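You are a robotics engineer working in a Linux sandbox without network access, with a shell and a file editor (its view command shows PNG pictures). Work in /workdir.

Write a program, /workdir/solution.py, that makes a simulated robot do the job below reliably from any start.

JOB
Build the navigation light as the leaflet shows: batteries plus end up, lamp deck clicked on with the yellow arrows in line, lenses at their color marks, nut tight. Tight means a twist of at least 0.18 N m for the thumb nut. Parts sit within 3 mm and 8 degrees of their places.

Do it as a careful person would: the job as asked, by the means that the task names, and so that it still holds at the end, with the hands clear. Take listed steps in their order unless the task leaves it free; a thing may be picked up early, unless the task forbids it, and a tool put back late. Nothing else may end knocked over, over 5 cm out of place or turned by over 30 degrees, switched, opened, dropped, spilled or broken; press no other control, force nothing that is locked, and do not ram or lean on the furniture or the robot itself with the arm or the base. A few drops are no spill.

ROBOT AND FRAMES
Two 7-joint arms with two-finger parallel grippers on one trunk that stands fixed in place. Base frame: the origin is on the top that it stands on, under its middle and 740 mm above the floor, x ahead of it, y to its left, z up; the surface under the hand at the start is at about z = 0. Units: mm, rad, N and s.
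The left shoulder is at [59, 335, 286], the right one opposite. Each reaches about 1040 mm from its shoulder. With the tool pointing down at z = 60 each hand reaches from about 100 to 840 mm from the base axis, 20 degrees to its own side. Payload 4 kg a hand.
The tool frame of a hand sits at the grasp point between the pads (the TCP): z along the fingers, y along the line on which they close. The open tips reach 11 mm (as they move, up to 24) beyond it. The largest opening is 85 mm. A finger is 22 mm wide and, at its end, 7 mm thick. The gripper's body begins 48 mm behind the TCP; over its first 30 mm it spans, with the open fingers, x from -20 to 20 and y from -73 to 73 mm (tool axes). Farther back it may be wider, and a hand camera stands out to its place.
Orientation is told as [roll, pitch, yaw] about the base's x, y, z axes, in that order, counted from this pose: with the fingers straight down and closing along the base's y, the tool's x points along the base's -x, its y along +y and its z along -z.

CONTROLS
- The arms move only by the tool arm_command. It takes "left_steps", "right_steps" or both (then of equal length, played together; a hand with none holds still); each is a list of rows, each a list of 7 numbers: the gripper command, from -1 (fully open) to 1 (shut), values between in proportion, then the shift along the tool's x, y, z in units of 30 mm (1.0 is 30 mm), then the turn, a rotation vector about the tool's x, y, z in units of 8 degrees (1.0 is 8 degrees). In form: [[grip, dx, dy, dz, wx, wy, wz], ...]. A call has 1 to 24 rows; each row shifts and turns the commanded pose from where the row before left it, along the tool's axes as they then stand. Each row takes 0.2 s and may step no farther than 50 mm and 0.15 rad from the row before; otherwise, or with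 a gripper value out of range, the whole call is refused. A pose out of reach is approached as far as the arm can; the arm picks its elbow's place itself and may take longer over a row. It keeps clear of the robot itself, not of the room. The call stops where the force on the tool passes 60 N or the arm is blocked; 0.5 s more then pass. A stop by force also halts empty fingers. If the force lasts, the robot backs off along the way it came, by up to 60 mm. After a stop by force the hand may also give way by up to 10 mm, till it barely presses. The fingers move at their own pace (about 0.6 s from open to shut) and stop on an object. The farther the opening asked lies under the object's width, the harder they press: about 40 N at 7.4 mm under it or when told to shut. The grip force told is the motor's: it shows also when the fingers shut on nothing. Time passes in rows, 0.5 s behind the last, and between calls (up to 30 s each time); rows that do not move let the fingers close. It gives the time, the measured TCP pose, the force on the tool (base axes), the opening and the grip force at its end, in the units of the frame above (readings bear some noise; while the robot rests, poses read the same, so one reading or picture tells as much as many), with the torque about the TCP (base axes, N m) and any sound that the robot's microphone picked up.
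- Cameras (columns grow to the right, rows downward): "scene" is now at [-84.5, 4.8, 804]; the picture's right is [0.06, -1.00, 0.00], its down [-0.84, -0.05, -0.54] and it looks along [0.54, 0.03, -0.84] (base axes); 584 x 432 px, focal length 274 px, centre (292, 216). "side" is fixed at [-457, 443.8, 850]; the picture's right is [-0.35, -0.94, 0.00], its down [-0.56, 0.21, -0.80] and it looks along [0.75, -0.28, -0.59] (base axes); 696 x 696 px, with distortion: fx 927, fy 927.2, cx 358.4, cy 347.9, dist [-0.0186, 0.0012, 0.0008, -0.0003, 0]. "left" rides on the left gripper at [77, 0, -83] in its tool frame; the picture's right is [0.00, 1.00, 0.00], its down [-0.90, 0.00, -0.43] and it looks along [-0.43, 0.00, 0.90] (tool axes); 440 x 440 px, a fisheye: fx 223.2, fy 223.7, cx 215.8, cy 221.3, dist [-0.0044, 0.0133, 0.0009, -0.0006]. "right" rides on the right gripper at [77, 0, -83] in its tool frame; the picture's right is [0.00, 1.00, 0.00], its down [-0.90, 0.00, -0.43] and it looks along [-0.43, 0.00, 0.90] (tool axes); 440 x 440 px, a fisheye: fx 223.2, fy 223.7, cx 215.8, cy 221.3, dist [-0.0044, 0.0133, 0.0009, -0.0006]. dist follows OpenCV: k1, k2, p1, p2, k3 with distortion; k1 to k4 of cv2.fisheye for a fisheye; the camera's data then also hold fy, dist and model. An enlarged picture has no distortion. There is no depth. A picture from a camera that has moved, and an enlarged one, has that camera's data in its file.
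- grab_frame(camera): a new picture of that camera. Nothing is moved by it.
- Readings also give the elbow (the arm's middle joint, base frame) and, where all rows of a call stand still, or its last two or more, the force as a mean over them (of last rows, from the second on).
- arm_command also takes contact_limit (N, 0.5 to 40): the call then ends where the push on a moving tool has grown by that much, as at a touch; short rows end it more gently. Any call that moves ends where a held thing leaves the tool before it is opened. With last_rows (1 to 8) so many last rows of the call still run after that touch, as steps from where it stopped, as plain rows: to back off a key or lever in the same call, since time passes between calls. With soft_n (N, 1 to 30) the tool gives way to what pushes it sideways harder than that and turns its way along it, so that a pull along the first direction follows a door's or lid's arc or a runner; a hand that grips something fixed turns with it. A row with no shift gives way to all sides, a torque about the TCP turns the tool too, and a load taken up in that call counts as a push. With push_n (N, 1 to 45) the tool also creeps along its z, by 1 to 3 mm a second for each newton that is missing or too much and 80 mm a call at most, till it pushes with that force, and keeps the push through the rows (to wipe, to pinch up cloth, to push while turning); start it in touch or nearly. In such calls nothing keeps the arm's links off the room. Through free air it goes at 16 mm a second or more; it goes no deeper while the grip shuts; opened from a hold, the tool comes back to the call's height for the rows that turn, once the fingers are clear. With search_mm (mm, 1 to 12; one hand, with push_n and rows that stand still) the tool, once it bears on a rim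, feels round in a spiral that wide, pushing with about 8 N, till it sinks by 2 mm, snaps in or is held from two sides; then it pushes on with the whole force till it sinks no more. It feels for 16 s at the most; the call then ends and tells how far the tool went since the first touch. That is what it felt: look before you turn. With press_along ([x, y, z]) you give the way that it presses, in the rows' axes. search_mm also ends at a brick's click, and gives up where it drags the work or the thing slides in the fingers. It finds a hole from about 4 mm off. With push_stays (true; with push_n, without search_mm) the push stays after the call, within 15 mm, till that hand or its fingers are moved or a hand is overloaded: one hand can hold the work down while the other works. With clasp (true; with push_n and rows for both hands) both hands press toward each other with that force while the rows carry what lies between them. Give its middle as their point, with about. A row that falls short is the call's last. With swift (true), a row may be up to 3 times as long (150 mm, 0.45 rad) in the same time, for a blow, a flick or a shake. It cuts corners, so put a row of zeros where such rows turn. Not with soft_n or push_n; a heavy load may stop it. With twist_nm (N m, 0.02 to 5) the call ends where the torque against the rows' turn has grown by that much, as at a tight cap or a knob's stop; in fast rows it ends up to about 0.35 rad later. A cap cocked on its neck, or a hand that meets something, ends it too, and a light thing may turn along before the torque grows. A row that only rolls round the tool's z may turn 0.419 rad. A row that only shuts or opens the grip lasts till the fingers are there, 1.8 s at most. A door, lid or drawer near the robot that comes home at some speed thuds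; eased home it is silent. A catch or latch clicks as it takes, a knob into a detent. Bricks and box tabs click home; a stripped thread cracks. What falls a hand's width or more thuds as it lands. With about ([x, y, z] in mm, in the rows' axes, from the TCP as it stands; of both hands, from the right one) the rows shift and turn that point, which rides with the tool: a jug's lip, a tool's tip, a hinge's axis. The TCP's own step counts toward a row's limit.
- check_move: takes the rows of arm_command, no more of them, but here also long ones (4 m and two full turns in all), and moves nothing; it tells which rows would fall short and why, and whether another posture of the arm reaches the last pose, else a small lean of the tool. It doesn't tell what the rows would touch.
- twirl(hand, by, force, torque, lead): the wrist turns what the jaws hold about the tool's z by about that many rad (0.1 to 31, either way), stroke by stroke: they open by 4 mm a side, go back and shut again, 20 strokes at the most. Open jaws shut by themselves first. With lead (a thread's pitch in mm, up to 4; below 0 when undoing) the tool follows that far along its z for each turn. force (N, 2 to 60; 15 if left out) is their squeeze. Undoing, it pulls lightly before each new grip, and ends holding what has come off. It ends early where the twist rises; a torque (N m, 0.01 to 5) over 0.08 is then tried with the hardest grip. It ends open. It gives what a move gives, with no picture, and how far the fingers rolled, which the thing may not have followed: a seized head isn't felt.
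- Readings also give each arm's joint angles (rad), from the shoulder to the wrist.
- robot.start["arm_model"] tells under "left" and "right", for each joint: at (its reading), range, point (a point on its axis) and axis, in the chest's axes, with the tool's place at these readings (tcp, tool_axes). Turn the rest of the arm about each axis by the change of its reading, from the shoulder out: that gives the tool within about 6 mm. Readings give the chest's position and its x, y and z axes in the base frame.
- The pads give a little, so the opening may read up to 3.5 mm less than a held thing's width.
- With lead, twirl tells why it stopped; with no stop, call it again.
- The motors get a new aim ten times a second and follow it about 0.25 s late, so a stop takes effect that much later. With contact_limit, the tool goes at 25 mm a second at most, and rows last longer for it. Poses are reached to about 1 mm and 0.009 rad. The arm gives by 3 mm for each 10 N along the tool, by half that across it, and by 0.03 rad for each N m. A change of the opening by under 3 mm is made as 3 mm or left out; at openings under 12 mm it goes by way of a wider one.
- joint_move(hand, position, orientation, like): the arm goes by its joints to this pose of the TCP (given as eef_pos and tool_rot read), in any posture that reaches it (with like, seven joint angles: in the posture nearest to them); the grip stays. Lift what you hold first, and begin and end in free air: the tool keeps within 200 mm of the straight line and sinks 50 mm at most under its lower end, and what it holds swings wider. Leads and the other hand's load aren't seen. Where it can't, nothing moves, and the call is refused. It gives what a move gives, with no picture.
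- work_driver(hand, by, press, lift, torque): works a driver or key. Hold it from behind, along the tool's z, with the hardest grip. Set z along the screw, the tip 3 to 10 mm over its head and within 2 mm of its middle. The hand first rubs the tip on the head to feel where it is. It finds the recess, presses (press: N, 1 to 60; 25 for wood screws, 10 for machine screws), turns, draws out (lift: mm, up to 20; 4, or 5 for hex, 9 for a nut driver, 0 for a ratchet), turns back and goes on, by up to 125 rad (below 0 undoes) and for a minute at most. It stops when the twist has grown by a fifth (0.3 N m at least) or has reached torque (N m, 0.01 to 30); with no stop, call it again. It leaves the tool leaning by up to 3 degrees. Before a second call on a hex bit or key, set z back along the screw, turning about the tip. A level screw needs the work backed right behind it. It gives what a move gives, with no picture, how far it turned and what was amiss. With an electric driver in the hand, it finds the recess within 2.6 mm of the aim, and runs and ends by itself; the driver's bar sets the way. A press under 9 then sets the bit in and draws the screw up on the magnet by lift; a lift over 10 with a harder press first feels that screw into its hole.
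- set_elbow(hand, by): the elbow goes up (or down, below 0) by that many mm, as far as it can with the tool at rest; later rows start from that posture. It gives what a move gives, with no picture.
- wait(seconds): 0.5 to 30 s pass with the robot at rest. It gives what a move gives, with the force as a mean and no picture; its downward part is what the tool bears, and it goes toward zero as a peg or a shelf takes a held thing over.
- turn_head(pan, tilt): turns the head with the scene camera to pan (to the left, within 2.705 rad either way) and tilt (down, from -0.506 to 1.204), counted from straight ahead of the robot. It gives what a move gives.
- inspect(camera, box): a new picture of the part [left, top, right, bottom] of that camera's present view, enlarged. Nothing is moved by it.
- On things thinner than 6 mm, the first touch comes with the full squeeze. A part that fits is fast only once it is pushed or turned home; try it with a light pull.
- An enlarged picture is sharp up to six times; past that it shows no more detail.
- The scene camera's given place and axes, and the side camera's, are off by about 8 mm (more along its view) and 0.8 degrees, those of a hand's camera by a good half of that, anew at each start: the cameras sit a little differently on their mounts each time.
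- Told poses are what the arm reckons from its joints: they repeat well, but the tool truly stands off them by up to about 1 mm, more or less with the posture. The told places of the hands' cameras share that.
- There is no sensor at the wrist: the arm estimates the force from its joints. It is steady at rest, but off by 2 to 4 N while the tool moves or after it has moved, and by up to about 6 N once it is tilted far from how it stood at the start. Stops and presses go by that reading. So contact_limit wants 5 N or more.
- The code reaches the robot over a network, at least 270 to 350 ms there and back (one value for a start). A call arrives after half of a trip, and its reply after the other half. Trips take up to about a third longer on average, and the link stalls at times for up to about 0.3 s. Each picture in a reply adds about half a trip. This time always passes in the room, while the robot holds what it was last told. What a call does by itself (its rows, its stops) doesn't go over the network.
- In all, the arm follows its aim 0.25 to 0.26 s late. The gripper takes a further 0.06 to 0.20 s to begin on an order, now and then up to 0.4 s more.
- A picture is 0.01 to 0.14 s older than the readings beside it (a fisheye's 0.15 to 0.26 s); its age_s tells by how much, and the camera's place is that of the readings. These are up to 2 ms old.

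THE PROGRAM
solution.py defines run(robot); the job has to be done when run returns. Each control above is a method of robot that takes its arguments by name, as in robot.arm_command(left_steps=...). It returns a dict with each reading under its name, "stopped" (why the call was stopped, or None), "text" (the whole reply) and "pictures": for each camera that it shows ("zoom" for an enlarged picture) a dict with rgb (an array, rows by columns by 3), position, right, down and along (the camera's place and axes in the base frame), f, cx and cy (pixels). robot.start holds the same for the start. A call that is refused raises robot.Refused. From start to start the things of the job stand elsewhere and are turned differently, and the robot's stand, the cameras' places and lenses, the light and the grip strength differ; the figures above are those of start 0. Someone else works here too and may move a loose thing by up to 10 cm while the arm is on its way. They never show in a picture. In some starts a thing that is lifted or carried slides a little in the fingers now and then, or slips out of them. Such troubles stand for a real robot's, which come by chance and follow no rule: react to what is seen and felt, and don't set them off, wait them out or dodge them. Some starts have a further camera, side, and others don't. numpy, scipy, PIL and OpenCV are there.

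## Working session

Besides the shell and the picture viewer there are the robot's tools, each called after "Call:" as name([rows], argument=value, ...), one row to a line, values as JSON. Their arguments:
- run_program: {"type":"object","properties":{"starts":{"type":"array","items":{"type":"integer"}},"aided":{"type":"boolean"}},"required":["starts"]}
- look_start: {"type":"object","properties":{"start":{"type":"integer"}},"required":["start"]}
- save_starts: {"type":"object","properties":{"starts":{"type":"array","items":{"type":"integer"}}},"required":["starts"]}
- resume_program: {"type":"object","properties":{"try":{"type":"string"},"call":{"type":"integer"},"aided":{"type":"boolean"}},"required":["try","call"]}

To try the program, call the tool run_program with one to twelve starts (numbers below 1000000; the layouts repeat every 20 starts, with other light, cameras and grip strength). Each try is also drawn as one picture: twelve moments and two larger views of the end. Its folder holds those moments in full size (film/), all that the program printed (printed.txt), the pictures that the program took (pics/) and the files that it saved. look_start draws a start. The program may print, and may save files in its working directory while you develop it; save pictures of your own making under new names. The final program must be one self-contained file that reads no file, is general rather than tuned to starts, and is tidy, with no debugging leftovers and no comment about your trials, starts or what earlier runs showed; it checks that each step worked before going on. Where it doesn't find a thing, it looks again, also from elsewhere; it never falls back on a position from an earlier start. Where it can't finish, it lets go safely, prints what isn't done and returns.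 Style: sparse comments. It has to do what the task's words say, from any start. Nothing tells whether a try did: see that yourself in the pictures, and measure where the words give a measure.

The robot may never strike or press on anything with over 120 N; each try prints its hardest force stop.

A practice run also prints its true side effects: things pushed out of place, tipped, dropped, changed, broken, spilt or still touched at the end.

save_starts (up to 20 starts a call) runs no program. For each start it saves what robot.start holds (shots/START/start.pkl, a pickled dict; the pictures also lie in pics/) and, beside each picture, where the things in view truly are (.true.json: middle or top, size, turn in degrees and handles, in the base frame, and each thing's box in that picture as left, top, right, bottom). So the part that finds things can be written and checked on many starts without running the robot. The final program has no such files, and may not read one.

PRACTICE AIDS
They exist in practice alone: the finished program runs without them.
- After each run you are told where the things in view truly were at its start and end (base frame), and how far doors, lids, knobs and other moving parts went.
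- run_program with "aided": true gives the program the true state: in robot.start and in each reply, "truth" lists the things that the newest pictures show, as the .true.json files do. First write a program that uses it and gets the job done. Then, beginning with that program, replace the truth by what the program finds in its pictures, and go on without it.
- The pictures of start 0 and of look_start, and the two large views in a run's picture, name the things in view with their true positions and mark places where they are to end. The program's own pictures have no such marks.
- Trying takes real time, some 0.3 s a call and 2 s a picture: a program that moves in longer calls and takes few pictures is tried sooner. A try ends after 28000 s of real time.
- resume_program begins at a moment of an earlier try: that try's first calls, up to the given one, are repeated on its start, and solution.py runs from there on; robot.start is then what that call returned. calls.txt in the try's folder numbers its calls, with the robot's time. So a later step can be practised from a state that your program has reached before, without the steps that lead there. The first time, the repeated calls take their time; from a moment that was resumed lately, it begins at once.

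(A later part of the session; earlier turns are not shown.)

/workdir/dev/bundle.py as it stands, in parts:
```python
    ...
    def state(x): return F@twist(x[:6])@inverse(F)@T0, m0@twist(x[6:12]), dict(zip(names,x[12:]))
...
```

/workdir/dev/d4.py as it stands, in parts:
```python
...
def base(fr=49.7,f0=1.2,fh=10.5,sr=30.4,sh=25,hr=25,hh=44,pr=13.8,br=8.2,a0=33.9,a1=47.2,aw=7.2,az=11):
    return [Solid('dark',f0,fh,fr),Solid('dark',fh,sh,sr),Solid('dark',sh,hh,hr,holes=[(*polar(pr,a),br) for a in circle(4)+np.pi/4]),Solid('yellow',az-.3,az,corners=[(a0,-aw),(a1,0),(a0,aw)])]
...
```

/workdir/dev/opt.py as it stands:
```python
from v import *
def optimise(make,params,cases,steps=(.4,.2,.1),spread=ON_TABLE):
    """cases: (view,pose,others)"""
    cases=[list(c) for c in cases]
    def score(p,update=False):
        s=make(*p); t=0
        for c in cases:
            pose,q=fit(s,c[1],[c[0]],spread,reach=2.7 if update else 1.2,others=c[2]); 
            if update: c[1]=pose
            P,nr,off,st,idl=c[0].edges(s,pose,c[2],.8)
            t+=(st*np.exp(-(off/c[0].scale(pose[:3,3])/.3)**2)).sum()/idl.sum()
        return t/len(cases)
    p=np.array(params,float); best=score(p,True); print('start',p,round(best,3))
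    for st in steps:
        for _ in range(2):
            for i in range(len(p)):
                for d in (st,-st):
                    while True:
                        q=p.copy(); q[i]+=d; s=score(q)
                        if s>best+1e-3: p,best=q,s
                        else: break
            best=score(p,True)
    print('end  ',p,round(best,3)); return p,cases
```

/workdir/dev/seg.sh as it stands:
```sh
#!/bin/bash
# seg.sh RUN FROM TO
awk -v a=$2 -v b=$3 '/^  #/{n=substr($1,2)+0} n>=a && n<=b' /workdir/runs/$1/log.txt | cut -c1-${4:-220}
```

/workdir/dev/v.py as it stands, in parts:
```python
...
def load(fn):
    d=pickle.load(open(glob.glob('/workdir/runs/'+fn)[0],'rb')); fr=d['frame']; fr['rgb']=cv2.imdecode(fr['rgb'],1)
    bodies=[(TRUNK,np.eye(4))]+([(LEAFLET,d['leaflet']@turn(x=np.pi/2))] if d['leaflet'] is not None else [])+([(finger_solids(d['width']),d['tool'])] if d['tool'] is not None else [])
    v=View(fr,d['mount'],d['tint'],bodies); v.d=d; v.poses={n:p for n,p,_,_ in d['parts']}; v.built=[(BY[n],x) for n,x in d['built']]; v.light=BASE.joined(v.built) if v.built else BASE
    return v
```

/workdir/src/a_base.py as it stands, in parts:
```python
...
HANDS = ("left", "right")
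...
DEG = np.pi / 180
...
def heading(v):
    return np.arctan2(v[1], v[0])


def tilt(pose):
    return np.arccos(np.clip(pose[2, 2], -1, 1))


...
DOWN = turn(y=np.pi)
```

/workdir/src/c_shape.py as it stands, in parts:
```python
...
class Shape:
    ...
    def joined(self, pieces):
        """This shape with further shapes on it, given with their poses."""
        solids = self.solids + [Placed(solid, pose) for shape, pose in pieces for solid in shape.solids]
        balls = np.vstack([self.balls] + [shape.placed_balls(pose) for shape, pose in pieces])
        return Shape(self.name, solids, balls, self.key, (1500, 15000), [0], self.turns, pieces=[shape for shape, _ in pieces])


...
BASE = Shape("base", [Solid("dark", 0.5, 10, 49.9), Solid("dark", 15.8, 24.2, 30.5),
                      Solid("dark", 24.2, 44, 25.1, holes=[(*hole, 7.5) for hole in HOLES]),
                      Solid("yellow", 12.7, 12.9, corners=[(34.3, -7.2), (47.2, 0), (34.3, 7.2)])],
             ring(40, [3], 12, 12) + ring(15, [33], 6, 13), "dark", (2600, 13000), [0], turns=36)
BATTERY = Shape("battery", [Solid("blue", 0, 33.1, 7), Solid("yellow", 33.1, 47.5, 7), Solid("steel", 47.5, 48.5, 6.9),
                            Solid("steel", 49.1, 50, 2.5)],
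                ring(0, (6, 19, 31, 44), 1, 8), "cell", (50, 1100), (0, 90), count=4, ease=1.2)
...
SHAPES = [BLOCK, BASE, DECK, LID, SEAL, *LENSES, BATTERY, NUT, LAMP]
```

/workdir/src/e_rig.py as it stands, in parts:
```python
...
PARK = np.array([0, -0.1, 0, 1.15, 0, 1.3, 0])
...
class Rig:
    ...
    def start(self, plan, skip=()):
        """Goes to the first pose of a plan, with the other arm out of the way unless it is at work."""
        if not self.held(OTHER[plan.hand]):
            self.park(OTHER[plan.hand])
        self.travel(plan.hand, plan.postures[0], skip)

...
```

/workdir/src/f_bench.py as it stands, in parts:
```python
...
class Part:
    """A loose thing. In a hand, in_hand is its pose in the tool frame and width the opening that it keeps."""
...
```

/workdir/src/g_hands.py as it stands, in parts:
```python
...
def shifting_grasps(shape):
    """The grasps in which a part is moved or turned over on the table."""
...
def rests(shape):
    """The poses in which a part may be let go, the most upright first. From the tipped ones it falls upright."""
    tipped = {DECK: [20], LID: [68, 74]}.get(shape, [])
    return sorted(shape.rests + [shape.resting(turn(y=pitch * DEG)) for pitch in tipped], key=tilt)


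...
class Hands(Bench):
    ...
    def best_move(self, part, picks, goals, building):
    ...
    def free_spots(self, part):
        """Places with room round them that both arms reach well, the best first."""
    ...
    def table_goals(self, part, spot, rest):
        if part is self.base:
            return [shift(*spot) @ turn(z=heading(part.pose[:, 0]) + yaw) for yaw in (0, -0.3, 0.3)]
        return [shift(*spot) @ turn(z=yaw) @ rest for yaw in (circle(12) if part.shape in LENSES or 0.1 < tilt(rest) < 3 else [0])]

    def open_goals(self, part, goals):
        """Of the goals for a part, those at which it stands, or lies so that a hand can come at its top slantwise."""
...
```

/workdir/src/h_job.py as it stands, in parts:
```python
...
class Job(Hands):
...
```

```bash
cd /workdir; cat src/h_job.py
```

```text
# ---------------------------------------------------------------- the job

ORDER = [BATTERY] * 4 + [SEAL, DECK, LAMP, *LENSES, LID, NUT]
BEARINGS = dict(zip(LENSES, (np.pi, -0.982, 0.982)))
# Heights of a part's bottom in its seat and where it first meets the light, over the base's or else the deck's bottom.
ON_BASE = {BATTERY: (18, 44), SEAL: (24.2, 44), DECK: (32, 44)}
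ON_DECK = {LAMP: (49.2, 104), **dict.fromkeys(LENSES, (42.6, 49.6)), LID: (75.8, 104), NUT: (92, 104)}
LEVELS = {**ON_BASE, **ON_DECK}
SEATED = np.array([2, 2, 3, 0.03, 0.03, 0.1])
# Ways in which the seal ring hangs on the battery holder: shift toward its low side, height, tilt in degrees.
HANGS = ((0, 28, 8), (0, 35, 11), (0.4, 37.5, 15), (1.3, 36, 20), (2, 37, 25), (4.5, 42.5, 11), (4, 40, 19))
PITCH = 1.0
TWIST = 0.38


class Job(Hands):
    def __init__(self, robot):
        super().__init__(robot)
        self.built = []

    def seats(self, shape):
        """Where a part may go, in the frame of the light's base."""
        if shape is BATTERY:
            taken = [seat[:2, 3] for _, seat in self.built]
            return [shift(*hole, ON_BASE[shape][0]) @ turn(z=heading(hole)) for hole in HOLES
                    if all(np.linalg.norm(hole - other) > 7 for other in taken)]
        if shape in ON_BASE:
            return [shift(z=ON_BASE[shape][0])]
        return [shift(z=ON_BASE[DECK][0] + ON_DECK[shape][0]) @ turn(z=BEARINGS.get(shape, 0))]

    def prepare(self):
        """Finds the parts, sets the hands' cameras right and sees that the base stands within easy reach."""
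        for hand in HANDS:
            self.glide(hand, shift(z=430 - self.pose(hand)[2, 3]) @ self.pose(hand), step=45)
        self.survey()
        for hand in HANDS:
            if not any(self.calibrate(hand) for _ in range(5)):
                raise Setback(f"the {hand} hand's camera could not be set right")
            if hand == HANDS[0]:
                self.correct_survey()
        for part in self.parts:
            if part.pose is None and part.shape is not BLOCK:
                self.search(part)

    def awkward(self):
        """Whether some seat is out of easy reach for both hands."""
        for shape in (BATTERY, SEAL, *LENSES):
            part = Part(shape)
            for seat in self.seats(shape):
                options = [(pose, grasp.pose) for grasp in building_grasps(shape)
                           for pose in spins(self.base.pose @ seat, shape is SEAL)]
                plans = [plan for hand in HANDS for plan in self.landings(hand, part, 14, options, True)]
                if min([plan.cost for plan in plans], default=np.inf) > 1.5:
                    return True
        return False

    def choose(self, part):
        """The move that builds a part in, or else one that brings it nearer to that."""
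        move = None
        if tilt(part.pose) < 0.3 and part is not self.base:
            goals = [self.base.pose @ seat for seat in self.seats(part.shape)]
            move = self.best_move(part, self.picks(part, building_grasps(part.shape), True), goals, True)
        return move or self.shifting_move(part, shifting_grasps(part.shape)) or self.shifting_move(part, rescuing_grasps(part.shape))

    def sight(self, hand):
        """Measures where the light stands; tells whether that is about where it was thought to be."""
        base, before = self.base, self.base.pose
        if not self.measure(base, hand):
            if not self.take_stock([self.picture(hand, base.middle, 200)], [base]):
                self.search(base)
            return False
        distance, angle = difference(before, base.pose)
        return distance < 12 and (angle < 0.2 or LID in base.shape.pieces)

    def circle_light(self, hand):
        """Takes the hand's camera about a quarter of the way round the light."""
        yaws = heading((self.pose(hand) @ inverse(DOWN))[:, 0]) + np.array([1.2, 1.6, 2.0, -1.6])
        for plan in self.vantage(hand, (*self.base.middle[:2], self.base.top), 90, yaws, [0], 20)[:1]:
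            self.start(plan)

    def height(self, part, goal):
        """How far a held part is above its goal."""
        return ((self.pose(part.hand) @ part.in_hand) - goal)[2, 3]

    def push(self, hand, force, **options):
        return self.rows(hand, np.zeros((4, 6)), push_n=force, **options)

    def line_up(self, part, seat):
        """Brings a held part over its seat; gives its goal."""
        for _ in range(4):
            self.carry(part, self.base.pose @ seat, True)
            if self.sight(part.hand):
                break
        else:
            raise Setback("the base does not keep its place")
        if not self.check_grip(part) or tilt(part.pose) > 12 * DEG:
            raise Setback(f"the {part.name} has shifted in the fingers")
        goal = self.base.pose @ seat
        if self.free_to_spin(part, True):
            goal = spun_like(goal, part.pose)
        self.glide(part.hand, shift(z=self.height(part, goal)) @ goal @ inverse(part.in_hand), step=20)
        return goal

    def lower(self, part, goal, slack=2.5):
        """Lets a held part down into its seat, feeling for it if need be; tells whether it came within slack of it."""
        hand, tool = part.hand, goal @ inverse(part.in_hand)
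        bottom, entry = LEVELS[part.shape]
        if not self.glide(hand, shift(z=entry - bottom + 10) @ tool, step=5, contact_limit=9) and part.shape is not DECK:
            return False
        if self.hover(hand, shift(z=entry - bottom + 4) @ tool, 0.45):
            self.glide(hand, shift(z=-self.height(part, goal) - 1) @ self.aim[hand], step=4, contact_limit=7)
        note(f"   {part.name} height {self.height(part, goal):.1f} off {((self.pose(hand) @ part.in_hand) - goal)[:2, 3]}")  # dbg
        for _ in range(4):
            before = self.height(part, goal)
            self.push(hand, 10)
            if self.height(part, goal) > before - 2:
                break
        if self.height(part, goal) > slack:
            note(f"   {part.name} FEEL at {self.height(part, goal):.1f}")  # dbg
            self.push(hand, 10, search_mm=2.5)
        note(f"   {part.name} height {self.height(part, goal):.1f} off {((self.pose(hand) @ part.in_hand) - goal)[:2, 3]}")  # dbg
        return -4 < self.height(part, goal) < slack

    def seal_pose(self, hand):
        """How the seal ring lies on the base, in the base's frame; or None."""
        self.sight(hand)
        base, others = self.base.pose, [self.base.body]
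        view = self.picture(hand, apply(base, (0, 0, 35)), 48)
        guesses = [shift(z=z) for z in (24.2, 28, 32, 36, 44)]
        guesses += [turn(z=yaw) @ shift(x, 0, z) @ turn(y=pitch * DEG) for yaw in circle(16) for x, z, pitch in HANGS]
        guesses.sort(key=lambda guess: -view.likeness(*view.cover(SEAL, base @ guess, others))[0])
        fits = [fit(SEAL.solids, base @ guess, [view], np.array([2, 2, 3, 0.1, 0.1, 0.01]), 2.7, others) for guess in guesses[:5]]
        pose, quality = max(fits, key=lambda found: found[1])
        ring = Part(SEAL); ring.pose = pose; show(view, [ring], "seal", others); note(f"   seal q{quality:.2f} {P4(inverse(base) @ pose)} {TRUE(self, ring)}")  # dbg
        return inverse(base) @ pose if quality > 0.35 else None

    def press_seal(self, hand, pose):
        """Pushes the ring down with a fingertip on its high side, drawing that side outward."""
        slope, frame = tilt(pose), turn(z=heading(pose[:2, 2]) + np.pi)
        inner, level = 26.3, 31.5
        if apply(pose, SEAL.hull)[:, 2].max() > 46:
            cells = [x + np.sqrt(49 - max(abs(y) - 11.5, 0) ** 2) for x, y in HOLES @ frame[:2, :2] if abs(y) < 18.5]
            inner, level = max(max(cells) + 1, pose[:3, 3] @ frame[:3, 0] + 24.6 * np.cos(slope) - 8 * np.sin(slope)), 44
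        opening, frame = inner + 27, self.base.pose @ frame
        tools = [frame @ shift(inner - opening / 2) @ turn(z=side * np.pi / 2) @ DOWN @ shift(z=-tip_reach(opening)) for side in (-1, 1)]
        for plan in self.plans(hand, [[shift(z=z) @ tool for z in (110, level)] for tool in tools], 0.0, opening, [self.base])[:1]:
            tool = tools[plan.index]
            self.start(plan)
            self.grip(hand, opening)
            if self.hover(hand, shift(z=72) @ tool, 0.45):
                if not self.glide(hand, shift(z=level - 72) @ self.aim[hand], step=3, contact_limit=6):
                    self.glide(hand, shift(*3 * (level > 40) * frame[:3, 0]) @ self.aim[hand], step=0.6, push_n=10)
                    self.push(hand, 12)
            note("   seal pressed to", self.pose(hand)[2, 3] - tip_reach(opening))  # dbg
            self.glide(hand, shift(z=115) @ tool, step=18)

    def fit_seal(self, part, goal):
        """No finger fits between ring and batteries, so the ring is let go just over them and then pressed home.

        It swings toward the fingers as they open. If it still hangs in the end, the deck's rim presses it.
        """
        hand, tool = part.hand, goal @ inverse(part.in_hand)
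        lead = 1.7 * unit((goal - tool)[:2, 3])
        if not self.hover(hand, shift(*lead, self.base.top - 1 - goal[2, 3]) @ tool, 0.3):
            return False
        self.release(part, 45)
        part.lose(self.base.middle)
        for _ in range(6):
            pose = self.seal_pose(hand)
            if pose is None:
                self.circle_light(hand)
                pose = self.seal_pose(hand)
            if pose is None:
                raise Setback("the seal ring missed the base")
            if pose[2, 3] < ON_BASE[SEAL][0] + 2.5 and tilt(pose) < 5 * DEG:
                break
            self.press_seal(hand, pose)
        return True

    def click_deck(self, part, goal):
        self.heard.clear()
        self.lower(part, goal, 6)
        for force in (22, 34, 45):
            if not self.heard and self.height(part, goal) < 6:
                self.push(part.hand, force)
                note(f"   {part.name} height {self.height(part, goal):.1f} {self.heard}")  # dbg
        return any("snap" in sound or "click" in sound for sound in self.heard)

    def fit_lens(self, part, goal):
        """A lens may cling to the inner finger, so the open hand eases inward, and then shuts to feel whether it is empty."""
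        hand = part.hand
        if not self.lower(part, goal):
            return False
        part.hand = None
        self.grip(hand, 12.6)
        self.glide(hand, shift(*2.5 * unit((goal - self.pose(hand))[:2, 3])) @ self.aim[hand], step=1.3)
        self.glide(hand, shift(z=20) @ self.aim[hand], step=5)
        if self.grip(hand, 0.0) > 3:
            part.hand = hand
            return False
        self.glide(hand, shift(z=45) @ self.aim[hand], step=15)
        return True

    def screw_nut(self, part, goal):
        """Runs the nut down its thread, all but the last turn. At the thread's start it may jump off and take again."""
        hand = part.hand
        if not self.lower(part, goal, 9.5):
            return False
        angle = 2 * np.pi * (self.height(part, goal) - 1) / PITCH
        part.hand, part.pose, self.opening[hand] = None, goal, part.width + 13
        for _ in range(8):
            if angle < 1:
                break
            reply = self.call("twirl", hand=hand, by=min(angle, 11), lead=PITCH, force=15, torque=0.25)
            self.aim[hand] = self.pose(hand)
            if not reply["stopped"]:
                angle -= 11
            elif "come off" in reply["stopped"]:
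                self.grip(hand, part.width + 13)
            else:
                break
        self.tighten(part, hand)
        return True

    def tighten(self, nut, hand):
        """Turns the nut till the twist ends three strokes in a row. Pressing on it keeps the base from turning along."""
        arm, grasp, firm = self.arms[hand], building_grasps(NUT)[0], 0
        for _ in range(40):
            self.grip(hand, grasp.width + 13)
            self.roll(hand, -1.4 - np.sign(arm.axes[6] @ arm.tool[:3, 2]) * self.joints(hand)[6])
            self.sight(hand)
            nut.pose = spun_like(self.base.pose @ self.seats(NUT)[0], self.pose(hand) @ inverse(grasp.pose))
            self.glide(hand, nut.pose @ grasp.pose @ turn(z=0.1))
            if abs(self.grip(hand, 0.0) - grasp.width) > 3:
                break
            self.push(hand, 16)
            before = self.pose(hand)
            self.roll(hand, 2.3, 0.1, push_n=16, twist_nm=TWIST)
            firm = firm + 1 if difference(before, self.pose(hand))[1] < 1.2 else 0
            note("   stroke", round(difference(before, self.pose(hand))[1], 2), [(t['name'][-4:], t['centre'], t['yaw']) for t in self.state.get('truth') or [] if 'nut' in t['name'] or 'base' in t['name']])  # dbg
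            if firm == 3:
                break
        self.grip(hand, grasp.width + 13)
        self.glide(hand, self.pose(hand) @ shift(z=-60), step=15)
        if firm < 3:
            raise Setback("the thumb nut does not get tight")

    def insert(self, part, seat):
        """Puts a held part in its seat and lets go of it."""
        hand = part.hand
        put = {SEAL: self.fit_seal, DECK: self.click_deck, NUT: self.screw_nut,
               **dict.fromkeys(LENSES, self.fit_lens)}.get(part.shape, self.lower)
        for _ in range(3):
            if put(part, self.line_up(part, seat)):
                break
            note("MISSED", part.name)  # dbg
            self.back_off(hand)
        else:
            raise Setback(f"the {part.name} does not go into its seat")
        if part.hand:
            self.release(part, 65)

    def confirm(self, part, seat, hand):
        """Sees that a part is in its seat, if need be from other sides."""
        shape = part.shape
        for look in range(3):
            part.pose, part.exact = self.base.pose @ seat, True
            self.sight(hand)
            goal, others = self.base.pose @ seat, [self.base.body]
            view = self.picture(hand, apply(goal, shape.centre), shape.size + 14)
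            part.pose, quality = fit(shape.solids, goal, [view], SEATED, 4, others)
            note(f"   confirm {part.name} q{quality:.2f} {P4(inverse(goal) @ part.pose)} {TRUE(self, part)}")  # dbg
            show(view, [part], "confirm", others)  # dbg
            distance, angle = difference(goal, part.pose)
            if quality > 0.33 and distance < 3 and angle < 8 * DEG:
                return
            if look < 2:
                self.circle_light(hand)
        part.lose(self.base.middle)
        raise Setback(f"the {part.name} is not in its seat")

    def recover(self):
        """Gets the hands clear of the parts, and empty."""
        for hand in HANDS:
            try:
                self.back_off(hand)
                if self.held(hand):
                    self.put_aside(self.held(hand))
            except Setback:
                if self.held(hand):
                    raise

    def build_in(self, shape):
        reason = None
        for _ in range(10):
            try:
                if self.base.pose is None:
                    self.search(self.base)
                part = min((part for part in self.parts if part.shape is shape),
                           key=lambda part: 0 if part.pose is None else np.linalg.norm(part.middle - self.base.middle))
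                if not self.built and self.awkward():
                    part = self.base
                move = self.pick(part, lambda: self.choose(part))
                if not move.building:
                    self.set_down(part, move.goal)
                    continue
                seat = min(self.seats(shape), key=lambda seat: difference(self.base.pose @ seat, move.goal)[0])
                self.insert(part, seat)
                if shape is not SEAL:
                    self.confirm(part, seat, move.hand)
            except Setback as setback:
                note("SETBACK", setback)  # dbg
                self.recover()
                if isinstance(setback, Missing) and isinstance(reason, Missing):
                    raise
                reason = setback
                continue
            self.parts.remove(part)
            self.built.append((shape, seat))
            self.base.shape = BASE.joined(self.built)
            return
        raise Setback(reason or f"the {shape.name} cannot be brought into reach")

    def withdraw(self):
        """Lets go of what is still held, on whatever lies under it, and parks the arms."""
        for hand in HANDS:
            try:
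                part = self.held(hand)
                if part:
                    self.glide(hand, shift(z=-apply(part.pose, part.shape.hull)[:, 2].min()) @ self.pose(hand), 5, contact_limit=6)
                    self.release(part)
                self.back_off(hand)
                self.park(hand)
            except Setback as setback:
                print(f"The {hand} arm stays where it is: {setback}.")


def run(robot):
    warnings.simplefilter("ignore")
    job = Job(robot)
    try:
        job.prepare()
        for shape in ORDER:
            job.build_in(shape)
    except Setback as setback:
        print(f"Not built in: {', '.join(shape.name for shape in ORDER[len(job.built):])}. Why: {setback}.")
    job.withdraw()
```

```bash
cd /workdir; dev/seg.sh 042_start102 118 190 230
```

```text
  #118 [215.4] joint l  p[537.6, 384.5, 143.5] r[0.002, 0.0, -1.393] F[-0.9, 1.4, 0.2] Tz0.1 w85.2/0.2  
  #119 [216.8] arm_c l  p[537.7, 384.4, 143.9] r[0.002, 0.0, -1.393] F[-1.1, 1.4, 0.2] Tz0.11 w32.9/0.0  
   measure battery 0.73 (543.1 390.1 0.0|y0.0 t0.0) was (536.8 390.3 -0.0|y0.0 t0.0) 
  #121 [218.9] arm_c l  p[544.5, 384.1, 91.2] r[-0.004, 0.002, -1.401] F[-0.1, -0.2, 0.6] Tz0.15 w32.9/0.1  
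  #122 [221.1] arm_c l {'contact_limit': 9} p[544.0, 383.9, 58.9] r[-0.004, 0.002, -1.401] F[1.1, 1.8, -0.1] Tz0.08 w32.9/0.1  
  #123 [222.6] arm_c l  p[544.2, 383.9, 59.2] r[-0.004, 0.002, -1.401] F[1.1, 1.7, 0.2] Tz0.08 w13.9/43.7  
  #124 [224.3] arm_c l  p[544.3, 384.0, 131.6] r[-0.004, 0.002, -1.399] F[0.8, 1.3, -0.4] Tz0.05 w13.9/42.6  
  #125 [227.6] joint l  p[274.5, 109.7, 151.3] r[-0.007, 0.004, -2.73] F[1.3, 0.5, -0.1] Tz0.06 w0.0/35.1 STOP:stopped (left hand): the held thing left the tool; the commanded pose is now the measured one stopped (left hand): the 
SETBACK the battery slipped out of the hand
search battery [350.32 182.39  97.4 ]
  #126 [229.9] joint l  p[372.9, 222.0, 250.6] r[0.005, -0.002, -2.098] F[0.1, 1.4, -0.1] Tz0.01 w0.0/34.1  
  #128 [241.5] joint l  p[311.5, 160.2, 249.8] r[-0.004, 0.0, 0.528] F[0.8, 0.0, -0.3] Tz0.02 w0.0/34.5  
  #130 [245.4] joint l  p[511.0, 329.1, 644.3] r[-0.738, -0.297, 1.257] F[1.5, 0.5, -1.1] Tz0.03 w0.0/34.8  
   seen green lens 1.02 (507.3 210.2 -0.0|y39.7 t0.0) was (507.4 210.1 -0.0|y36.5 t0.0)
   seen red lens 0.98 (505.4 58.2 -0.0|y126.7 t0.0) was (505.4 58.3 -0.0|y126.8 t0.0)
   seen thumb nut 0.91 (425.9 -252.1 -0.0|y0.0 t0.0) was (425.9 -252.1 -0.0|y-0.0 t0.0)
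   seen cell block 0.90 (425.1 168.8 -0.0|y94.2 t0.0) was (417.3 168.8 -0.0|y90.4 t0.0)
   seen seal ring 0.87 (441.6 -11.0 -0.0|y0.0 t0.0) was (441.3 -11.1 -0.0|y0.0 t0.0)
   seen lid 0.82 (287.3 -172.9 -0.0|y0.0 t0.0) was (287.3 -172.8 -0.0|y-0.0 t0.0)
   seen base 0.78 (284.6 114.5 -0.0|y50.6 t0.0) was (284.3 115.9 -0.0|y49.7 t0.0)
   seen lamp ring 0.75 (296.8 -10.3 -0.0|y-0.0 t0.0) was (296.9 -10.6 -0.0|y-0.0 t0.0)
   seen white lens 0.68 (478.2 308.2 -0.0|y-68.0 t0.0) was (478.2 308.3 -0.0|y-68.1 t0.0)
   seen lamp deck 0.65 (206.2 -143.0 30.4|y-133.1 t88.5) was (206.2 -143.1 30.4|y-133.1 t88.5)
   seen battery 0.50 (364.2 195.3 6.9|y143.4 t90.0) was None
pick battery right False cost 7.05 tool (366.4 193.1 23.5|y135.6 t45.0) goal (387.5 -113.3 6.9|y-60.0 t90.0)
  #149 [283.9] joint r  p[588.9, -70.8, 386.8] r[-0.173, 0.321, 2.229] F[-0.8, -1.5, -1.1] Tz0.13 w20.4/0.0  
  #150 [287.1] joint r  p[323.4, 236.2, 83.6] r[-0.004, 0.785, 2.361] F[1.4, -1.4, -0.3] Tz-0.04 w20.4/0.1  
  #151 [288.4] arm_c r  p[323.1, 235.0, 83.2] r[0.0, 0.786, 2.363] F[1.5, -2.8, -0.2] Tz0.03 w31.6/0.1  
   measure battery 0.64 (368.1 195.6 6.9|y136.0 t90.0) was (364.2 195.3 6.9|y143.4 t90.0) 
  #153 [290.9] arm_c r  p[354.4, 207.8, 47.0] r[-0.002, 0.786, 2.362] F[1.1, 0.4, -1.0] Tz-0.25 w31.6/0.1  
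  #154 [293.2] arm_c r {'contact_limit': 9} p[369.9, 195.0, 24.2] r[-0.002, 0.786, 2.362] F[1.1, 2.7, 1.7] Tz-0.32 w31.6/0.5  
  #155 [294.6] arm_c r  p[369.7, 194.5, 24.9] r[-0.002, 0.786, 2.362] F[0.3, 1.7, 3.0] Tz-0.45 w13.9/42.6  
  #156 [296.5] arm_c r  p[370.0, 193.8, 112.6] r[0.004, 0.785, 2.365] F[1.3, 1.1, -1.3] Tz-0.3 w13.9/42.8  
  #157 [300.5] joint r  p[388.3, -115.2, 97.5] r[0.007, 0.785, 2.098] F[1.1, -0.5, -2.1] Tz-0.26 w13.9/43.3  
   grip battery q0.78 [-0.5 -1.1 0.0|-0.0 -0.1 0.1] 
   grip battery q0.93 [-2.4 -1.2 3.4|0.0 1.0 1.3] 
  #159 [302.7] arm_c r  p[388.2, -114.4, 42.5] r[-0.005, 0.77, 2.112] F[0.5, -0.7, -0.4] Tz0.07 w13.9/42.7  
  #160 [304.6] arm_c r {'contact_limit': 6} p[387.6, -115.3, 27.4] r[-0.005, 0.77, 2.112] F[1.4, -0.6, -1.5] Tz-0.09 w13.9/43.3  
  #161 [305.9] arm_c r  p[387.7, -115.2, 27.4] r[-0.005, 0.77, 2.112] F[1.5, -0.3, -1.4] Tz-0.11 w20.4/0.1  
  #162 [307.5] arm_c r  p[365.7, -79.4, 70.6] r[-0.005, 0.77, 2.112] F[1.9, -1.4, -1.0] Tz-0.24 w20.8/0.1  
pick battery right False cost 2.62 tool (389.0 -116.0 23.5|y120.0 t45.0) goal (387.5 -113.3 6.9|y-60.0 t90.0)
  #163 [309.6] arm_c r  p[359.4, -63.7, 82.4] r[-0.009, 0.782, 2.089] F[1.6, -0.7, -1.0] Tz-0.17 w31.6/0.1  
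   measure battery 0.70 (387.5 -112.9 6.9|y-149.5 t90.0) was (387.5 -113.3 6.9|y-150.0 t90.0) 
  #165 [311.8] arm_c r  p[378.2, -96.8, 44.6] r[-0.005, 0.785, 2.101] F[2.2, 0.2, -1.9] Tz-0.2 w31.6/0.0  
  #166 [314.0] arm_c r {'contact_limit': 9} p[389.2, -114.5, 24.1] r[-0.005, 0.782, 2.101] F[0.3, 2.5, 3.8] Tz-0.1 w31.6/0.0  
  #167 [315.5] arm_c r  p[389.8, -115.5, 25.0] r[-0.004, 0.784, 2.101] F[-0.7, 0.1, 2.8] Tz-0.09 w13.7/42.5  
  #168 [317.1] arm_c r  p[389.5, -115.9, 94.6] r[-0.005, 0.782, 2.101] F[-0.8, -0.6, -3.7] Tz0.01 w13.7/42.1  
  #169 [318.2] joint r  p[389.5, -115.7, 97.1] r[-0.005, 0.782, 2.091] F[-1.0, -0.2, -3.0] Tz-0.03 w13.7/42.8  
   grip battery q0.85 [-0.3 -0.9 0.0|-0.0 -0.1 0.1] 
   grip battery q0.98 [-1.9 -0.7 3.0|0.0 0.7 -0.1] 
  #171 [320.4] arm_c r  p[388.3, -117.0, 42.2] r[-0.01, 0.777, 2.088] F[0.4, -1.2, -1.8] Tz0.08 w13.7/42.5  
  #172 [322.3] arm_c r {'contact_limit': 6} p[388.5, -116.6, 28.0] r[-0.01, 0.777, 2.088] F[0.0, -0.5, -1.4] Tz0.05 w13.7/42.9  
  #173 [323.6] arm_c r  p[388.4, -116.4, 27.6] r[-0.003, 0.773, 2.093] F[0.1, -0.3, -1.2] Tz-0.02 w20.4/0.0  
  #174 [325.4] arm_c r  p[366.9, -80.1, 70.5] r[-0.003, 0.772, 2.093] F[-0.1, 1.1, -2.0] Tz-0.29 w20.4/0.0  
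pick battery right False cost 2.62 tool (389.0 -116.0 23.5|y120.0 t45.0) goal (387.5 -113.3 6.9|y-60.0 t90.0)
  #175 [327.4] arm_c r  p[358.8, -64.5, 83.8] r[0.005, 0.785, 2.098] F[-0.3, 0.0, -0.4] Tz-0.06 w31.6/0.0  
   measure battery 0.71 (387.8 -113.1 6.9|y29.8 t90.0) was (387.5 -113.3 6.9|y30.0 t90.0) 
  #177 [329.7] arm_c r  p[377.6, -97.2, 45.3] r[0.007, 0.785, 2.096] F[1.0, 0.6, -0.9] Tz0.08 w31.6/0.0  
  #178 [332.0] arm_c r {'contact_limit': 9} p[389.7, -115.5, 24.4] r[0.002, 0.784, 2.096] F[2.0, 3.3, 2.7] Tz-0.22 w31.6/0.5  
  #179 [333.7] arm_c r  p[390.4, -116.1, 24.9] r[0.0, 0.789, 2.094] F[3.2, 3.3, 2.0] Tz-0.36 w13.9/42.6  
  #180 [335.3] arm_c r  p[389.4, -116.2, 95.4] r[0.003, 0.787, 2.096] F[0.6, -1.0, -0.7] Tz-0.17 w13.9/43.2  
  #181 [336.4] joint r  p[389.6, -116.5, 96.8] r[0.002, 0.787, 2.096] F[0.9, -1.0, -2.0] Tz-0.28 w13.9/43.1  
   grip battery q0.84 [0.9 -0.2 0.1|-0.0 -0.1 0.1] 
   grip battery q0.96 [-1.4 -0.4 4.1|-0.0 0.9 1.1] 
  #183 [338.7] arm_c r  p[389.1, -116.1, 38.1] r[0.003, 0.791, 2.103] F[1.2, -0.4, -2.1] Tz0.01 w13.9/42.7  
  #184 [340.5] arm_c r {'contact_limit': 6} p[389.2, -117.1, 24.8] r[0.003, 0.791, 2.103] F[0.5, -2.2, 0.2] Tz0.06 w13.9/43.2  
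  #185 [342.2] arm_c r  p[389.5, -116.9, 24.6] r[0.0, 0.791, 2.101] F[0.9, -1.2, 0.2] Tz0.04 w20.8/0.8  
  #186 [344.1] arm_c r  p[366.4, -79.2, 65.9] r[0.002, 0.789, 2.103] F[0.3, -0.6, -1.2] Tz-0.14 w20.8/0.0  
pick battery right False cost 2.62 tool (389.0 -116.0 23.5|y120.0 t45.0) goal (387.5 -113.3 6.9|y-60.0 t90.0)
  #187 [346.1] arm_c r  p[358.6, -64.2, 83.7] r[0.003, 0.791, 2.103] F[0.2, 1.0, 0.2] Tz-0.25 w31.6/0.0  
   measure battery 0.74 (389.9 -112.9 6.9|y29.4 t90.0) was (387.5 -113.3 6.9|y30.0 t90.0) 
  #189 [348.2] arm_c r  p[380.7, -96.6, 46.2] r[0.0, 0.785, 2.089] F[1.5, -0.9, -1.9] Tz-0.05 w31.6/0.0  
  #190 [350.5] arm_c r {'contact_limit': 9} p[391.2, -115.3, 24.2] r[0.0, 0.784, 2.089] F[-0.3, 1.5, 1.8] Tz0.04 w31.6/0.1  
```

```bash
cd /workdir; ls runs/042_start102 | grep state | tr '\n' ' '; cat dev/dbg.py; cat mk.py; cat dev/v.py; ls dev
```

```text
state_047.pkl state_067.pkl state_091.pkl state_115.pkl 

import time as _time
_T0=_time.time()
np.set_printoptions(precision=2,suppress=True,linewidth=200)
def note(*a):
    with open('log.txt','a') as f: print(*a,file=f)
def P4(T):
    return 'None' if T is None else '(%.1f %.1f %.1f|y%.1f t%.1f)'%(*T[:3,3],heading(T[:3,0])/DEG,tilt(T)/DEG)
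def REL(frame,a,b):
    d=inverse(frame)@b@inverse(a)@frame
    return '[%.1f %.1f %.1f|%.1f %.1f %.1f]'%(*d[:3,3],*Rotation.from_matrix(d[:3,:3]).as_rotvec()/DEG)
def TRUE(rig,part):
    tr=[t for t in rig.state.get('truth') or [] if t['name'].replace('light ','').replace(' segment','') in part.name]
    if not tr: return ''
    t=min(tr,key=lambda t:np.linalg.norm(part.middle-t['centre']))
    return f"TRUE d{np.round(part.middle-t['centre'],1)} y{t['yaw']} t{t['tilt']}"
CALLS=[0]
def note_call(rig,control,a,r):
    CALLS[0]+=1
    if control in('inspect','grab_frame','turn_head'): return
    h=a.get('hand') or ('left' if 'left_steps' in a else 'right' if 'right_steps' in a else getattr(rig,'_h','right')); rig._h=h
    t=rig.state
    extra=[l for l in r['text'].split('\n') if not l.startswith(('left_','right_','chest','head','clock','left joints','right joints','stopped in','truth'))]
    o={k:v for k,v in a.items() if k not in('left_steps','right_steps','hand','position','orientation','like')}
    note(f"  #{CALLS[0]} [{t['clock']}] {control[:5]} {h[0]} {o or ''} p{t[h+'_eef_pos']} r{t[h+'_tool_rot']} F{t[h+'_ft_force']} Tz{t[h+'_torque'][2]} w{t[h+'_grip_width']}/{t[h+'_grip_force']}",'STOP:'+r['stopped'][:110] if r['stopped'] else '',' | '.join(extra)[:400])
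def show(view,parts,what,others=()):
    s=1.5
    im=cv2.resize(np.ascontiguousarray(view.rgb[...,::-1]),None,fx=s,fy=s,interpolation=cv2.INTER_CUBIC)
    for p in parts:
        if p.pose is None: continue
        P,nr,off,st,idl=view.edges(*p.body,[o for o in others if o[1] is not p.pose],.8)
        for u,o,w in zip(view.project(P),off,st/np.maximum(idl,1e-3)):
            cv2.circle(im,tuple(int(x) for x in np.round(((u+.5)*s-.5)*8)),9,(255,255,0) if w>.4 and abs(o)<1.5 else (255,0,255),-1,cv2.LINE_AA,3)
    cv2.imwrite(f'o{view.tag}_{what}.jpg',im)
import pickle as _pickle, base64 as _b64
def save(job):
    d=dict(parts=[(p.name,p.pose,p.exact) for p in job.parts],built=[(s.name,seat) for s,seat in job.built],mounts=job.mounts,tints=job.tints,
           room=(job.room.low,job.room.high,job.room.leaflet),opening=job.opening,aim=job.aim,calls=CALLS[0],model=MODEL0[0],
           frames={k:{kk:(vv.shape if kk=='rgb' else vv) for kk,vv in f.items()} for k,f in job.frames.items()})
    _pickle.dump(d,open(f'state_{CALLS[0]:03d}.pkl','wb')); note('STATE',CALLS[0],len(job.built))
MODEL0=[None]
_init=Rig.__init__
def _patched(self,robot):
    if RESUME:
        d=_pickle.loads(_b64.b64decode(RESUME)); robot.start['arm_model']=d['model']; robot.start.setdefault('pictures',{})
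    MODEL0[0]=robot.start['arm_model']; _init(self,robot)
Rig.__init__=_patched
def restore(job):
    d=_pickle.loads(_b64.b64decode(RESUME)); by={s.name:s for s in SHAPES}
    job.parts=[]
    for n,pose,sh in d['parts']:
        p=Part(by[n]); p.pose,p.exact=pose,sh; job.parts.append(p)
        if n=='base': job.base=p
    job.built=[(by[n],seat) for n,seat in d['built']]
    if job.built: job.base.shape=BASE.joined(job.built)
    job.mounts,job.tints,job.opening,job.aim=d['mounts'],d['tints'],d['opening'],d['aim']; CALLS[0]=d['calls']
    job.room.low,job.room.high,job.room.leaflet=d['room']
    job.frames={k:{kk:(np.zeros(vv,'u1') if kk=='rgb' else vv) for kk,vv in f.items()} for k,f in d['frames'].items()}
def keep(rig,view,frame):
    c=view.camera
    _pickle.dump(dict(frame={**frame,'rgb':cv2.imencode('.png',frame['rgb'])[1]},mount=view.mount,tint=rig.tints[c],tool=rig.pose(c) if c in HANDS else None,width=rig.width(c) if c in HANDS else None,
        parts=[(p.name,p.pose,p.exact,p.hand) for p in rig.parts],built=[(s.name,x) for s,x in getattr(rig,'built',[])],leaflet=rig.room.leaflet),open(f'v{view.tag}.pkl','wb'))

def run(robot):
    warnings.simplefilter("ignore")
    job = Job(robot)
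    try:
        job.prepare() if not RESUME else restore(job)
        for shape in ORDER[len(job.built):STOP]:
            save(job)
            hook(job,shape)
            job.build_in(shape)
        save(job)
        if STOP: return
    except Setback as setback:
        note('GAVE UP',setback); print(f"Not built in: {', '.join(shape.name for shape in ORDER[len(job.built):])}. Why: {setback}.")
    job.withdraw(); import resource; note('END',job.state['clock'],round(_time.time()-_T0),resource.getrusage(0).ru_maxrss//1024)
def hook(job,shape): pass
#!/usr/bin/env python3
# mk.py [stop N] [resume state.pkl] [extra file] | final
import sys,glob,base64,py_compile,re
a=sys.argv[1:]; src=''.join(open(f).read() for f in sorted(glob.glob('/workdir/src/[a-h]_*.py')))
if a==['final']:
    src=''.join(l for l in src.splitlines(True) if not l.rstrip().endswith('# dbg'))
else:
    o=dict(zip(a[::2],a[1::2]))
    src+=open('/workdir/dev/dbg.py').read()+f"\nSTOP={o.get('stop')}\nRESUME={base64.b64encode(open(o['resume'],'rb').read()) if 'resume' in o else None!r}\n"
    if 'extra' in o: src+=open(o['extra']).read()
open('/workdir/solution.py','w').write(src); py_compile.compile('/workdir/solution.py',doraise=True)
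import sys,json,glob,time; sys.path.insert(0,'/workdir'); import mont
for f in ('a_base','b_arm','c_shape','d_vision'): exec(compile(open(f'/workdir/src/{f}.py').read(),f'/workdir/src/{f}.py','exec'))
np.set_printoptions(precision=2,suppress=True,linewidth=170)
def frame(fn):
    c=json.load(open(fn[:-3]+'json')); c['rgb']=cv2.imread(fn)[...,::-1].copy(); return c
def M(m): return shift(*m[:3])@turn(*-np.array(m[3:])/1000)
ML=M([-2.79,-2.8,-2.89,-1.49,6.0,-1.3]); MR=M([2.78,-4.68,-3.86,11.82,-2.03,1.88])
def draw(view,items,s=2,others=()):
    im=cv2.resize(view.rgb[...,::-1].copy(),None,fx=s,fy=s,interpolation=cv2.INTER_CUBIC)
    for solids,pose,txt in items:
        P,nr,off,st,idl=view.edges(solids,pose,others,.8)
        uv=view.project(P)
        for u,o,w in zip(uv,off,st/np.maximum(idl,1e-3)):
            cv2.circle(im,tuple(np.round(((u+.5)*s-.5)*8).astype(int)),10,(255,255,0) if w>.4 and abs(o)<1.5 else (255,0,255),-1,cv2.LINE_AA,3)
        if txt and len(uv): cv2.putText(im,txt,tuple((uv.min(0)*s).astype(int)),0,.6,(0,255,255),2)
    return im
import pickle
BY={s.name:s for s in SHAPES}
def load(fn):
    d=pickle.load(open(glob.glob('/workdir/runs/'+fn)[0],'rb')); fr=d['frame']; fr['rgb']=cv2.imdecode(fr['rgb'],1)
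    bodies=[(TRUNK,np.eye(4))]+([(LEAFLET,d['leaflet']@turn(x=np.pi/2))] if d['leaflet'] is not None else [])+([(finger_solids(d['width']),d['tool'])] if d['tool'] is not None else [])
    v=View(fr,d['mount'],d['tint'],bodies); v.d=d; v.poses={n:p for n,p,_,_ in d['parts']}; v.built=[(BY[n],x) for n,x in d['built']]; v.light=BASE.joined(v.built) if v.built else BASE
    return v
bias.py
bundle.py
col.py
col2.py
d1.py
d2.py
d3.py
d4.py
d5.py
dbg.py
dims.py
e1.py
ed.py
kin.py
last.sh
m1.py
meas.py
model.py
opt.py
raw.py
rel.py
seg.sh
slides.py
sum.py
t1.py
t2.py
t3.py
t4.py
t5.py
t6.py
t7.py
t8.py
t9.py
top.py
try.sh
v.py
x1.py
x10.py
x2.py
x3.py
x4.py
x5.py
x6.py
x7.py
x8.py
x9.py
x_creep.py
x_seal.py
x_stick.py
xlib.py
y1.py
y2.py
z1.py
z2.py
z3.py
z4.py
z5.py
```

```bash
cd /workdir; cat dev/z5.py | head -50; ls runs/042_start102/ | grep -E '^v(16|17)'; ls shots | head -3; cat dev/ed.py
```

```text
from opt import *
def make(z0,rc,b,k0,k1,rf,h): return [Solid("yellow",k0,k1,12.8),Solid("yellow",z0,h,rf,b),Solid("yellow",0,z0,rc,b)]
cs=[]
v=load('023_start27/v386_right.pkl'); cs.append((v,shift(353.4,-172.1,15)@turn(y=np.pi),[]))
v=load('023_start27/v393_right.pkl'); p=v.poses['thumb nut']; cs.append((v,p@shift(0,0,15)@turn(y=np.pi),[]))
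v=load('023_start27/v374_right.pkl'); cs.append((v,shift(375,-195.9),[]))
v=load('023_start27/v372_right.pkl'); cs.append((v,shift(374.8,-195.5),[]))
f=glob.glob('/workdir/runs/024_start27/o*grip.jpg')[0]; v=load(f[14:].replace('/o','/v').replace('_grip.jpg','.pkl')); cs.append((v,v.poses['thumb nut'],[]))
par,c=optimise(make,[4.3,7,3.3,5.1,14,12,15],cs,spread=np.array([3,3,.3,.003,.003,.003]))
ims=[]
for w,pp,_ in c:
    s=make(*par); sp=np.array([3,3,.3,.003,.003,.003])
    pose,q=fit(s,pp,[w],sp,2.7); _,q2=fit(s,pp@shift(0,0,par[-1])@turn(y=np.pi),[w],sp,5.5); print(round(q,2),round(q2,2))
    ims.append(cv2.resize(draw(w,[(s,pose,'')],2),(660,660)))
cv2.imwrite('/workdir/m.png',np.hstack([ims[0],ims[1],ims[4]]))
v164_right.pkl
v170_right.pkl
v176_right.pkl
0
1
10
def sub(f,a,b):
    f='/workdir/src/'+f; s=open(f).read(); assert s.count(a)==1,(f,a,s.count(a)); open(f,'w').write(s.replace(a,b))
def between(f,a,b,new):
    f='/workdir/src/'+f; s=open(f).read(); assert s.count(a)==1,(f,a,s.count(a)); i=s.index(a); j=s.index(b,i) if b else len(s); open(f,'w').write(s[:i]+new+s[j:])
A,B,C,D,E,F,G,H='a_base.py b_arm.py c_shape.py d_vision.py e_rig.py f_bench.py g_hands.py h_job.py'.split()
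```

```bash
cd /workdir/dev; cat > off.py <<'X'
import sys,glob,pickle,time
src=''.join(open(f).read() for f in sorted(glob.glob('/workdir/src/[a-h]_*.py')))
src=''.join(l for l in src.splitlines(True) if not l.rstrip().endswith('# dbg'))
exec(compile(src,'/workdir/dev/_all.py','exec')); open('/workdir/dev/_all.py','w').write(src)
warnings.simplefilter('ignore')
np.set_printoptions(precision=2,suppress=True,linewidth=170)
def P4(T): return 'None' if T is None else '(%.1f %.1f %.1f|y%.1f t%.1f)'%(*T[:3,3],heading(T[:3,0])/DEG,tilt(T)/DEG)
BY={s.name:s for s in SHAPES}
class R: pass
def offline(run,view,state):
    st=pickle.load(open(f'/workdir/runs/{run}/state_{state:03d}.pkl','rb')); d=pickle.load(open(glob.glob(f'/workdir/runs/{run}/v{view:03d}_*.pkl')[0],'rb'))
    r=R(); r.start=pickle.load(open('/workdir/shots/0/start.pkl','rb')); r.start['arm_model']=st['model']
    job=Job(r); job.parts=[]
    for n,pose,ex,h in d['parts']:
        p=Part(BY[n]); p.pose,p.exact=pose,ex; job.parts.append(p)
        if n=='base': job.base=p
    job.built=[(BY[n],s) for n,s in d['built']]
    if job.built: job.base.shape=BASE.joined(job.built)
    job.room.low,job.room.high,job.room.leaflet=st['room']
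    for h in HANDS: job.state[h+'_joint angles']=PARK.copy()
    return job
X
cat > q1.py <<'X'
from off import *
job=offline('042_start102',164,115)
for p in job.parts: print(p.name,P4(p.pose))
print(job.room.low,job.room.high,P4(job.room.leaflet))
part=next(p for p in job.parts if p.shape is BATTERY)
print(part.pose)
gr=shifting_grasps(BATTERY)
picks=job.picks(part,gr,False)
for (h,g),(tool,plan) in picks.items(): print(h,gr.index(g),P4(tool@DOWN),round(plan.cost,2), tool[:3,2])
print(job.free_spots(part))
for rest in rests(BATTERY):
  for spot in job.free_spots(part):
    goals=job.open_goals(part,job.table_goals(part,spot,rest))
    m=goals and job.best_move(part,picks,goals,False)
    print(P4(rest),spot,len(goals),m and (m.hand,gr.index(m.grasp),m.cost))
X
python q1.py
```

```text
cell block (425.1 168.8 -0.0|y94.2 t0.0)
base (284.6 114.5 -0.0|y50.6 t0.0)
lamp deck (206.2 -143.0 30.4|y-133.1 t88.5)
lid (287.3 -172.9 -0.0|y0.0 t0.0)
seal ring (441.6 -11.0 -0.0|y0.0 t0.0)
white lens (478.2 308.2 -0.0|y-68.0 t0.0)
green lens (507.3 210.2 -0.0|y39.7 t0.0)
red lens (505.4 58.2 -0.0|y126.7 t0.0)
battery (387.5 -113.3 6.9|y-150.0 t90.0)
thumb nut (425.9 -252.1 -0.0|y0.0 t0.0)
lamp ring (296.8 -10.3 -0.0|y-0.0 t0.0)
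[-130. -445.] [634.82 509.15] (553.0 -91.6 0.0|y180.0 t0.0)
[[  -0.01   -0.87    0.5   387.5 ]
 [  -0.     -0.5    -0.87 -113.35]
 [   1.     -0.01    0.      6.94]
 [   0.      0.      0.      1.  ]]
left 9 (389.0 -116.0 23.5|y120.0 t45.0) 2.78 [ 0.35 -0.61 -0.71]
right 9 (389.0 -116.0 23.5|y120.0 t45.0) 2.48 [ 0.35 -0.61 -0.71]
right 8 (389.0 -116.0 23.5|y-60.0 t45.0) 3.52 [ 0.35 -0.61 -0.71]
[array([ 400., -135.,    0.]), array([355., -75.,   0.]), array([355.,  30.,   0.]), array([220., -45.,   0.]), array([310., 255.,   0.]), array([220., 240.,   0.]), array([ 325., -285.,    0.]), array([ 250., -285.,    0.])]
(0.0 0.0 0.0|y0.0 t0.0) [ 400. -135.    0.] 1 None
(0.0 0.0 0.0|y0.0 t0.0) [355. -75.   0.] 1 None
(0.0 0.0 0.0|y0.0 t0.0) [355.  30.   0.] 1 None
(0.0 0.0 0.0|y0.0 t0.0) [220. -45.   0.] 1 None
(0.0 0.0 0.0|y0.0 t0.0) [310. 255.   0.] 1 None
(0.0 0.0 0.0|y0.0 t0.0) [220. 240.   0.] 1 None
(0.0 0.0 0.0|y0.0 t0.0) [ 325. -285.    0.] 1 None
(0.0 0.0 0.0|y0.0 t0.0) [ 250. -285.    0.] 1 None
(-25.0 0.0 6.9|y0.0 t90.0) [ 400. -135.    0.] 9 ('right', 9, np.float64(3.6414619630803817))
(-25.0 0.0 6.9|y0.0 t90.0) [355. -75.   0.] 12 ('right', 9, np.float64(3.6431400096081052))
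(-25.0 0.0 6.9|y0.0 t90.0) [355.  30.   0.] 10 ('left', 9, np.float64(3.930646976737015))
(-25.0 0.0 6.9|y0.0 t90.0) [220. -45.   0.] 6 ('left', 9, np.float64(3.9338556115358747))
(-25.0 0.0 6.9|y0.0 t90.0) [310. 255.   0.] 5 ('right', 9, np.float64(3.558980662562919))
(-25.0 0.0 6.9|y0.0 t90.0) [220. 240.   0.] 6 ('right', 9, np.float64(4.469266122535821))
(-25.0 0.0 6.9|y0.0 t90.0) [ 325. -285.    0.] 6 None
(-25.0 0.0 6.9|y0.0 t90.0) [ 250. -285.    0.] 5 None
```

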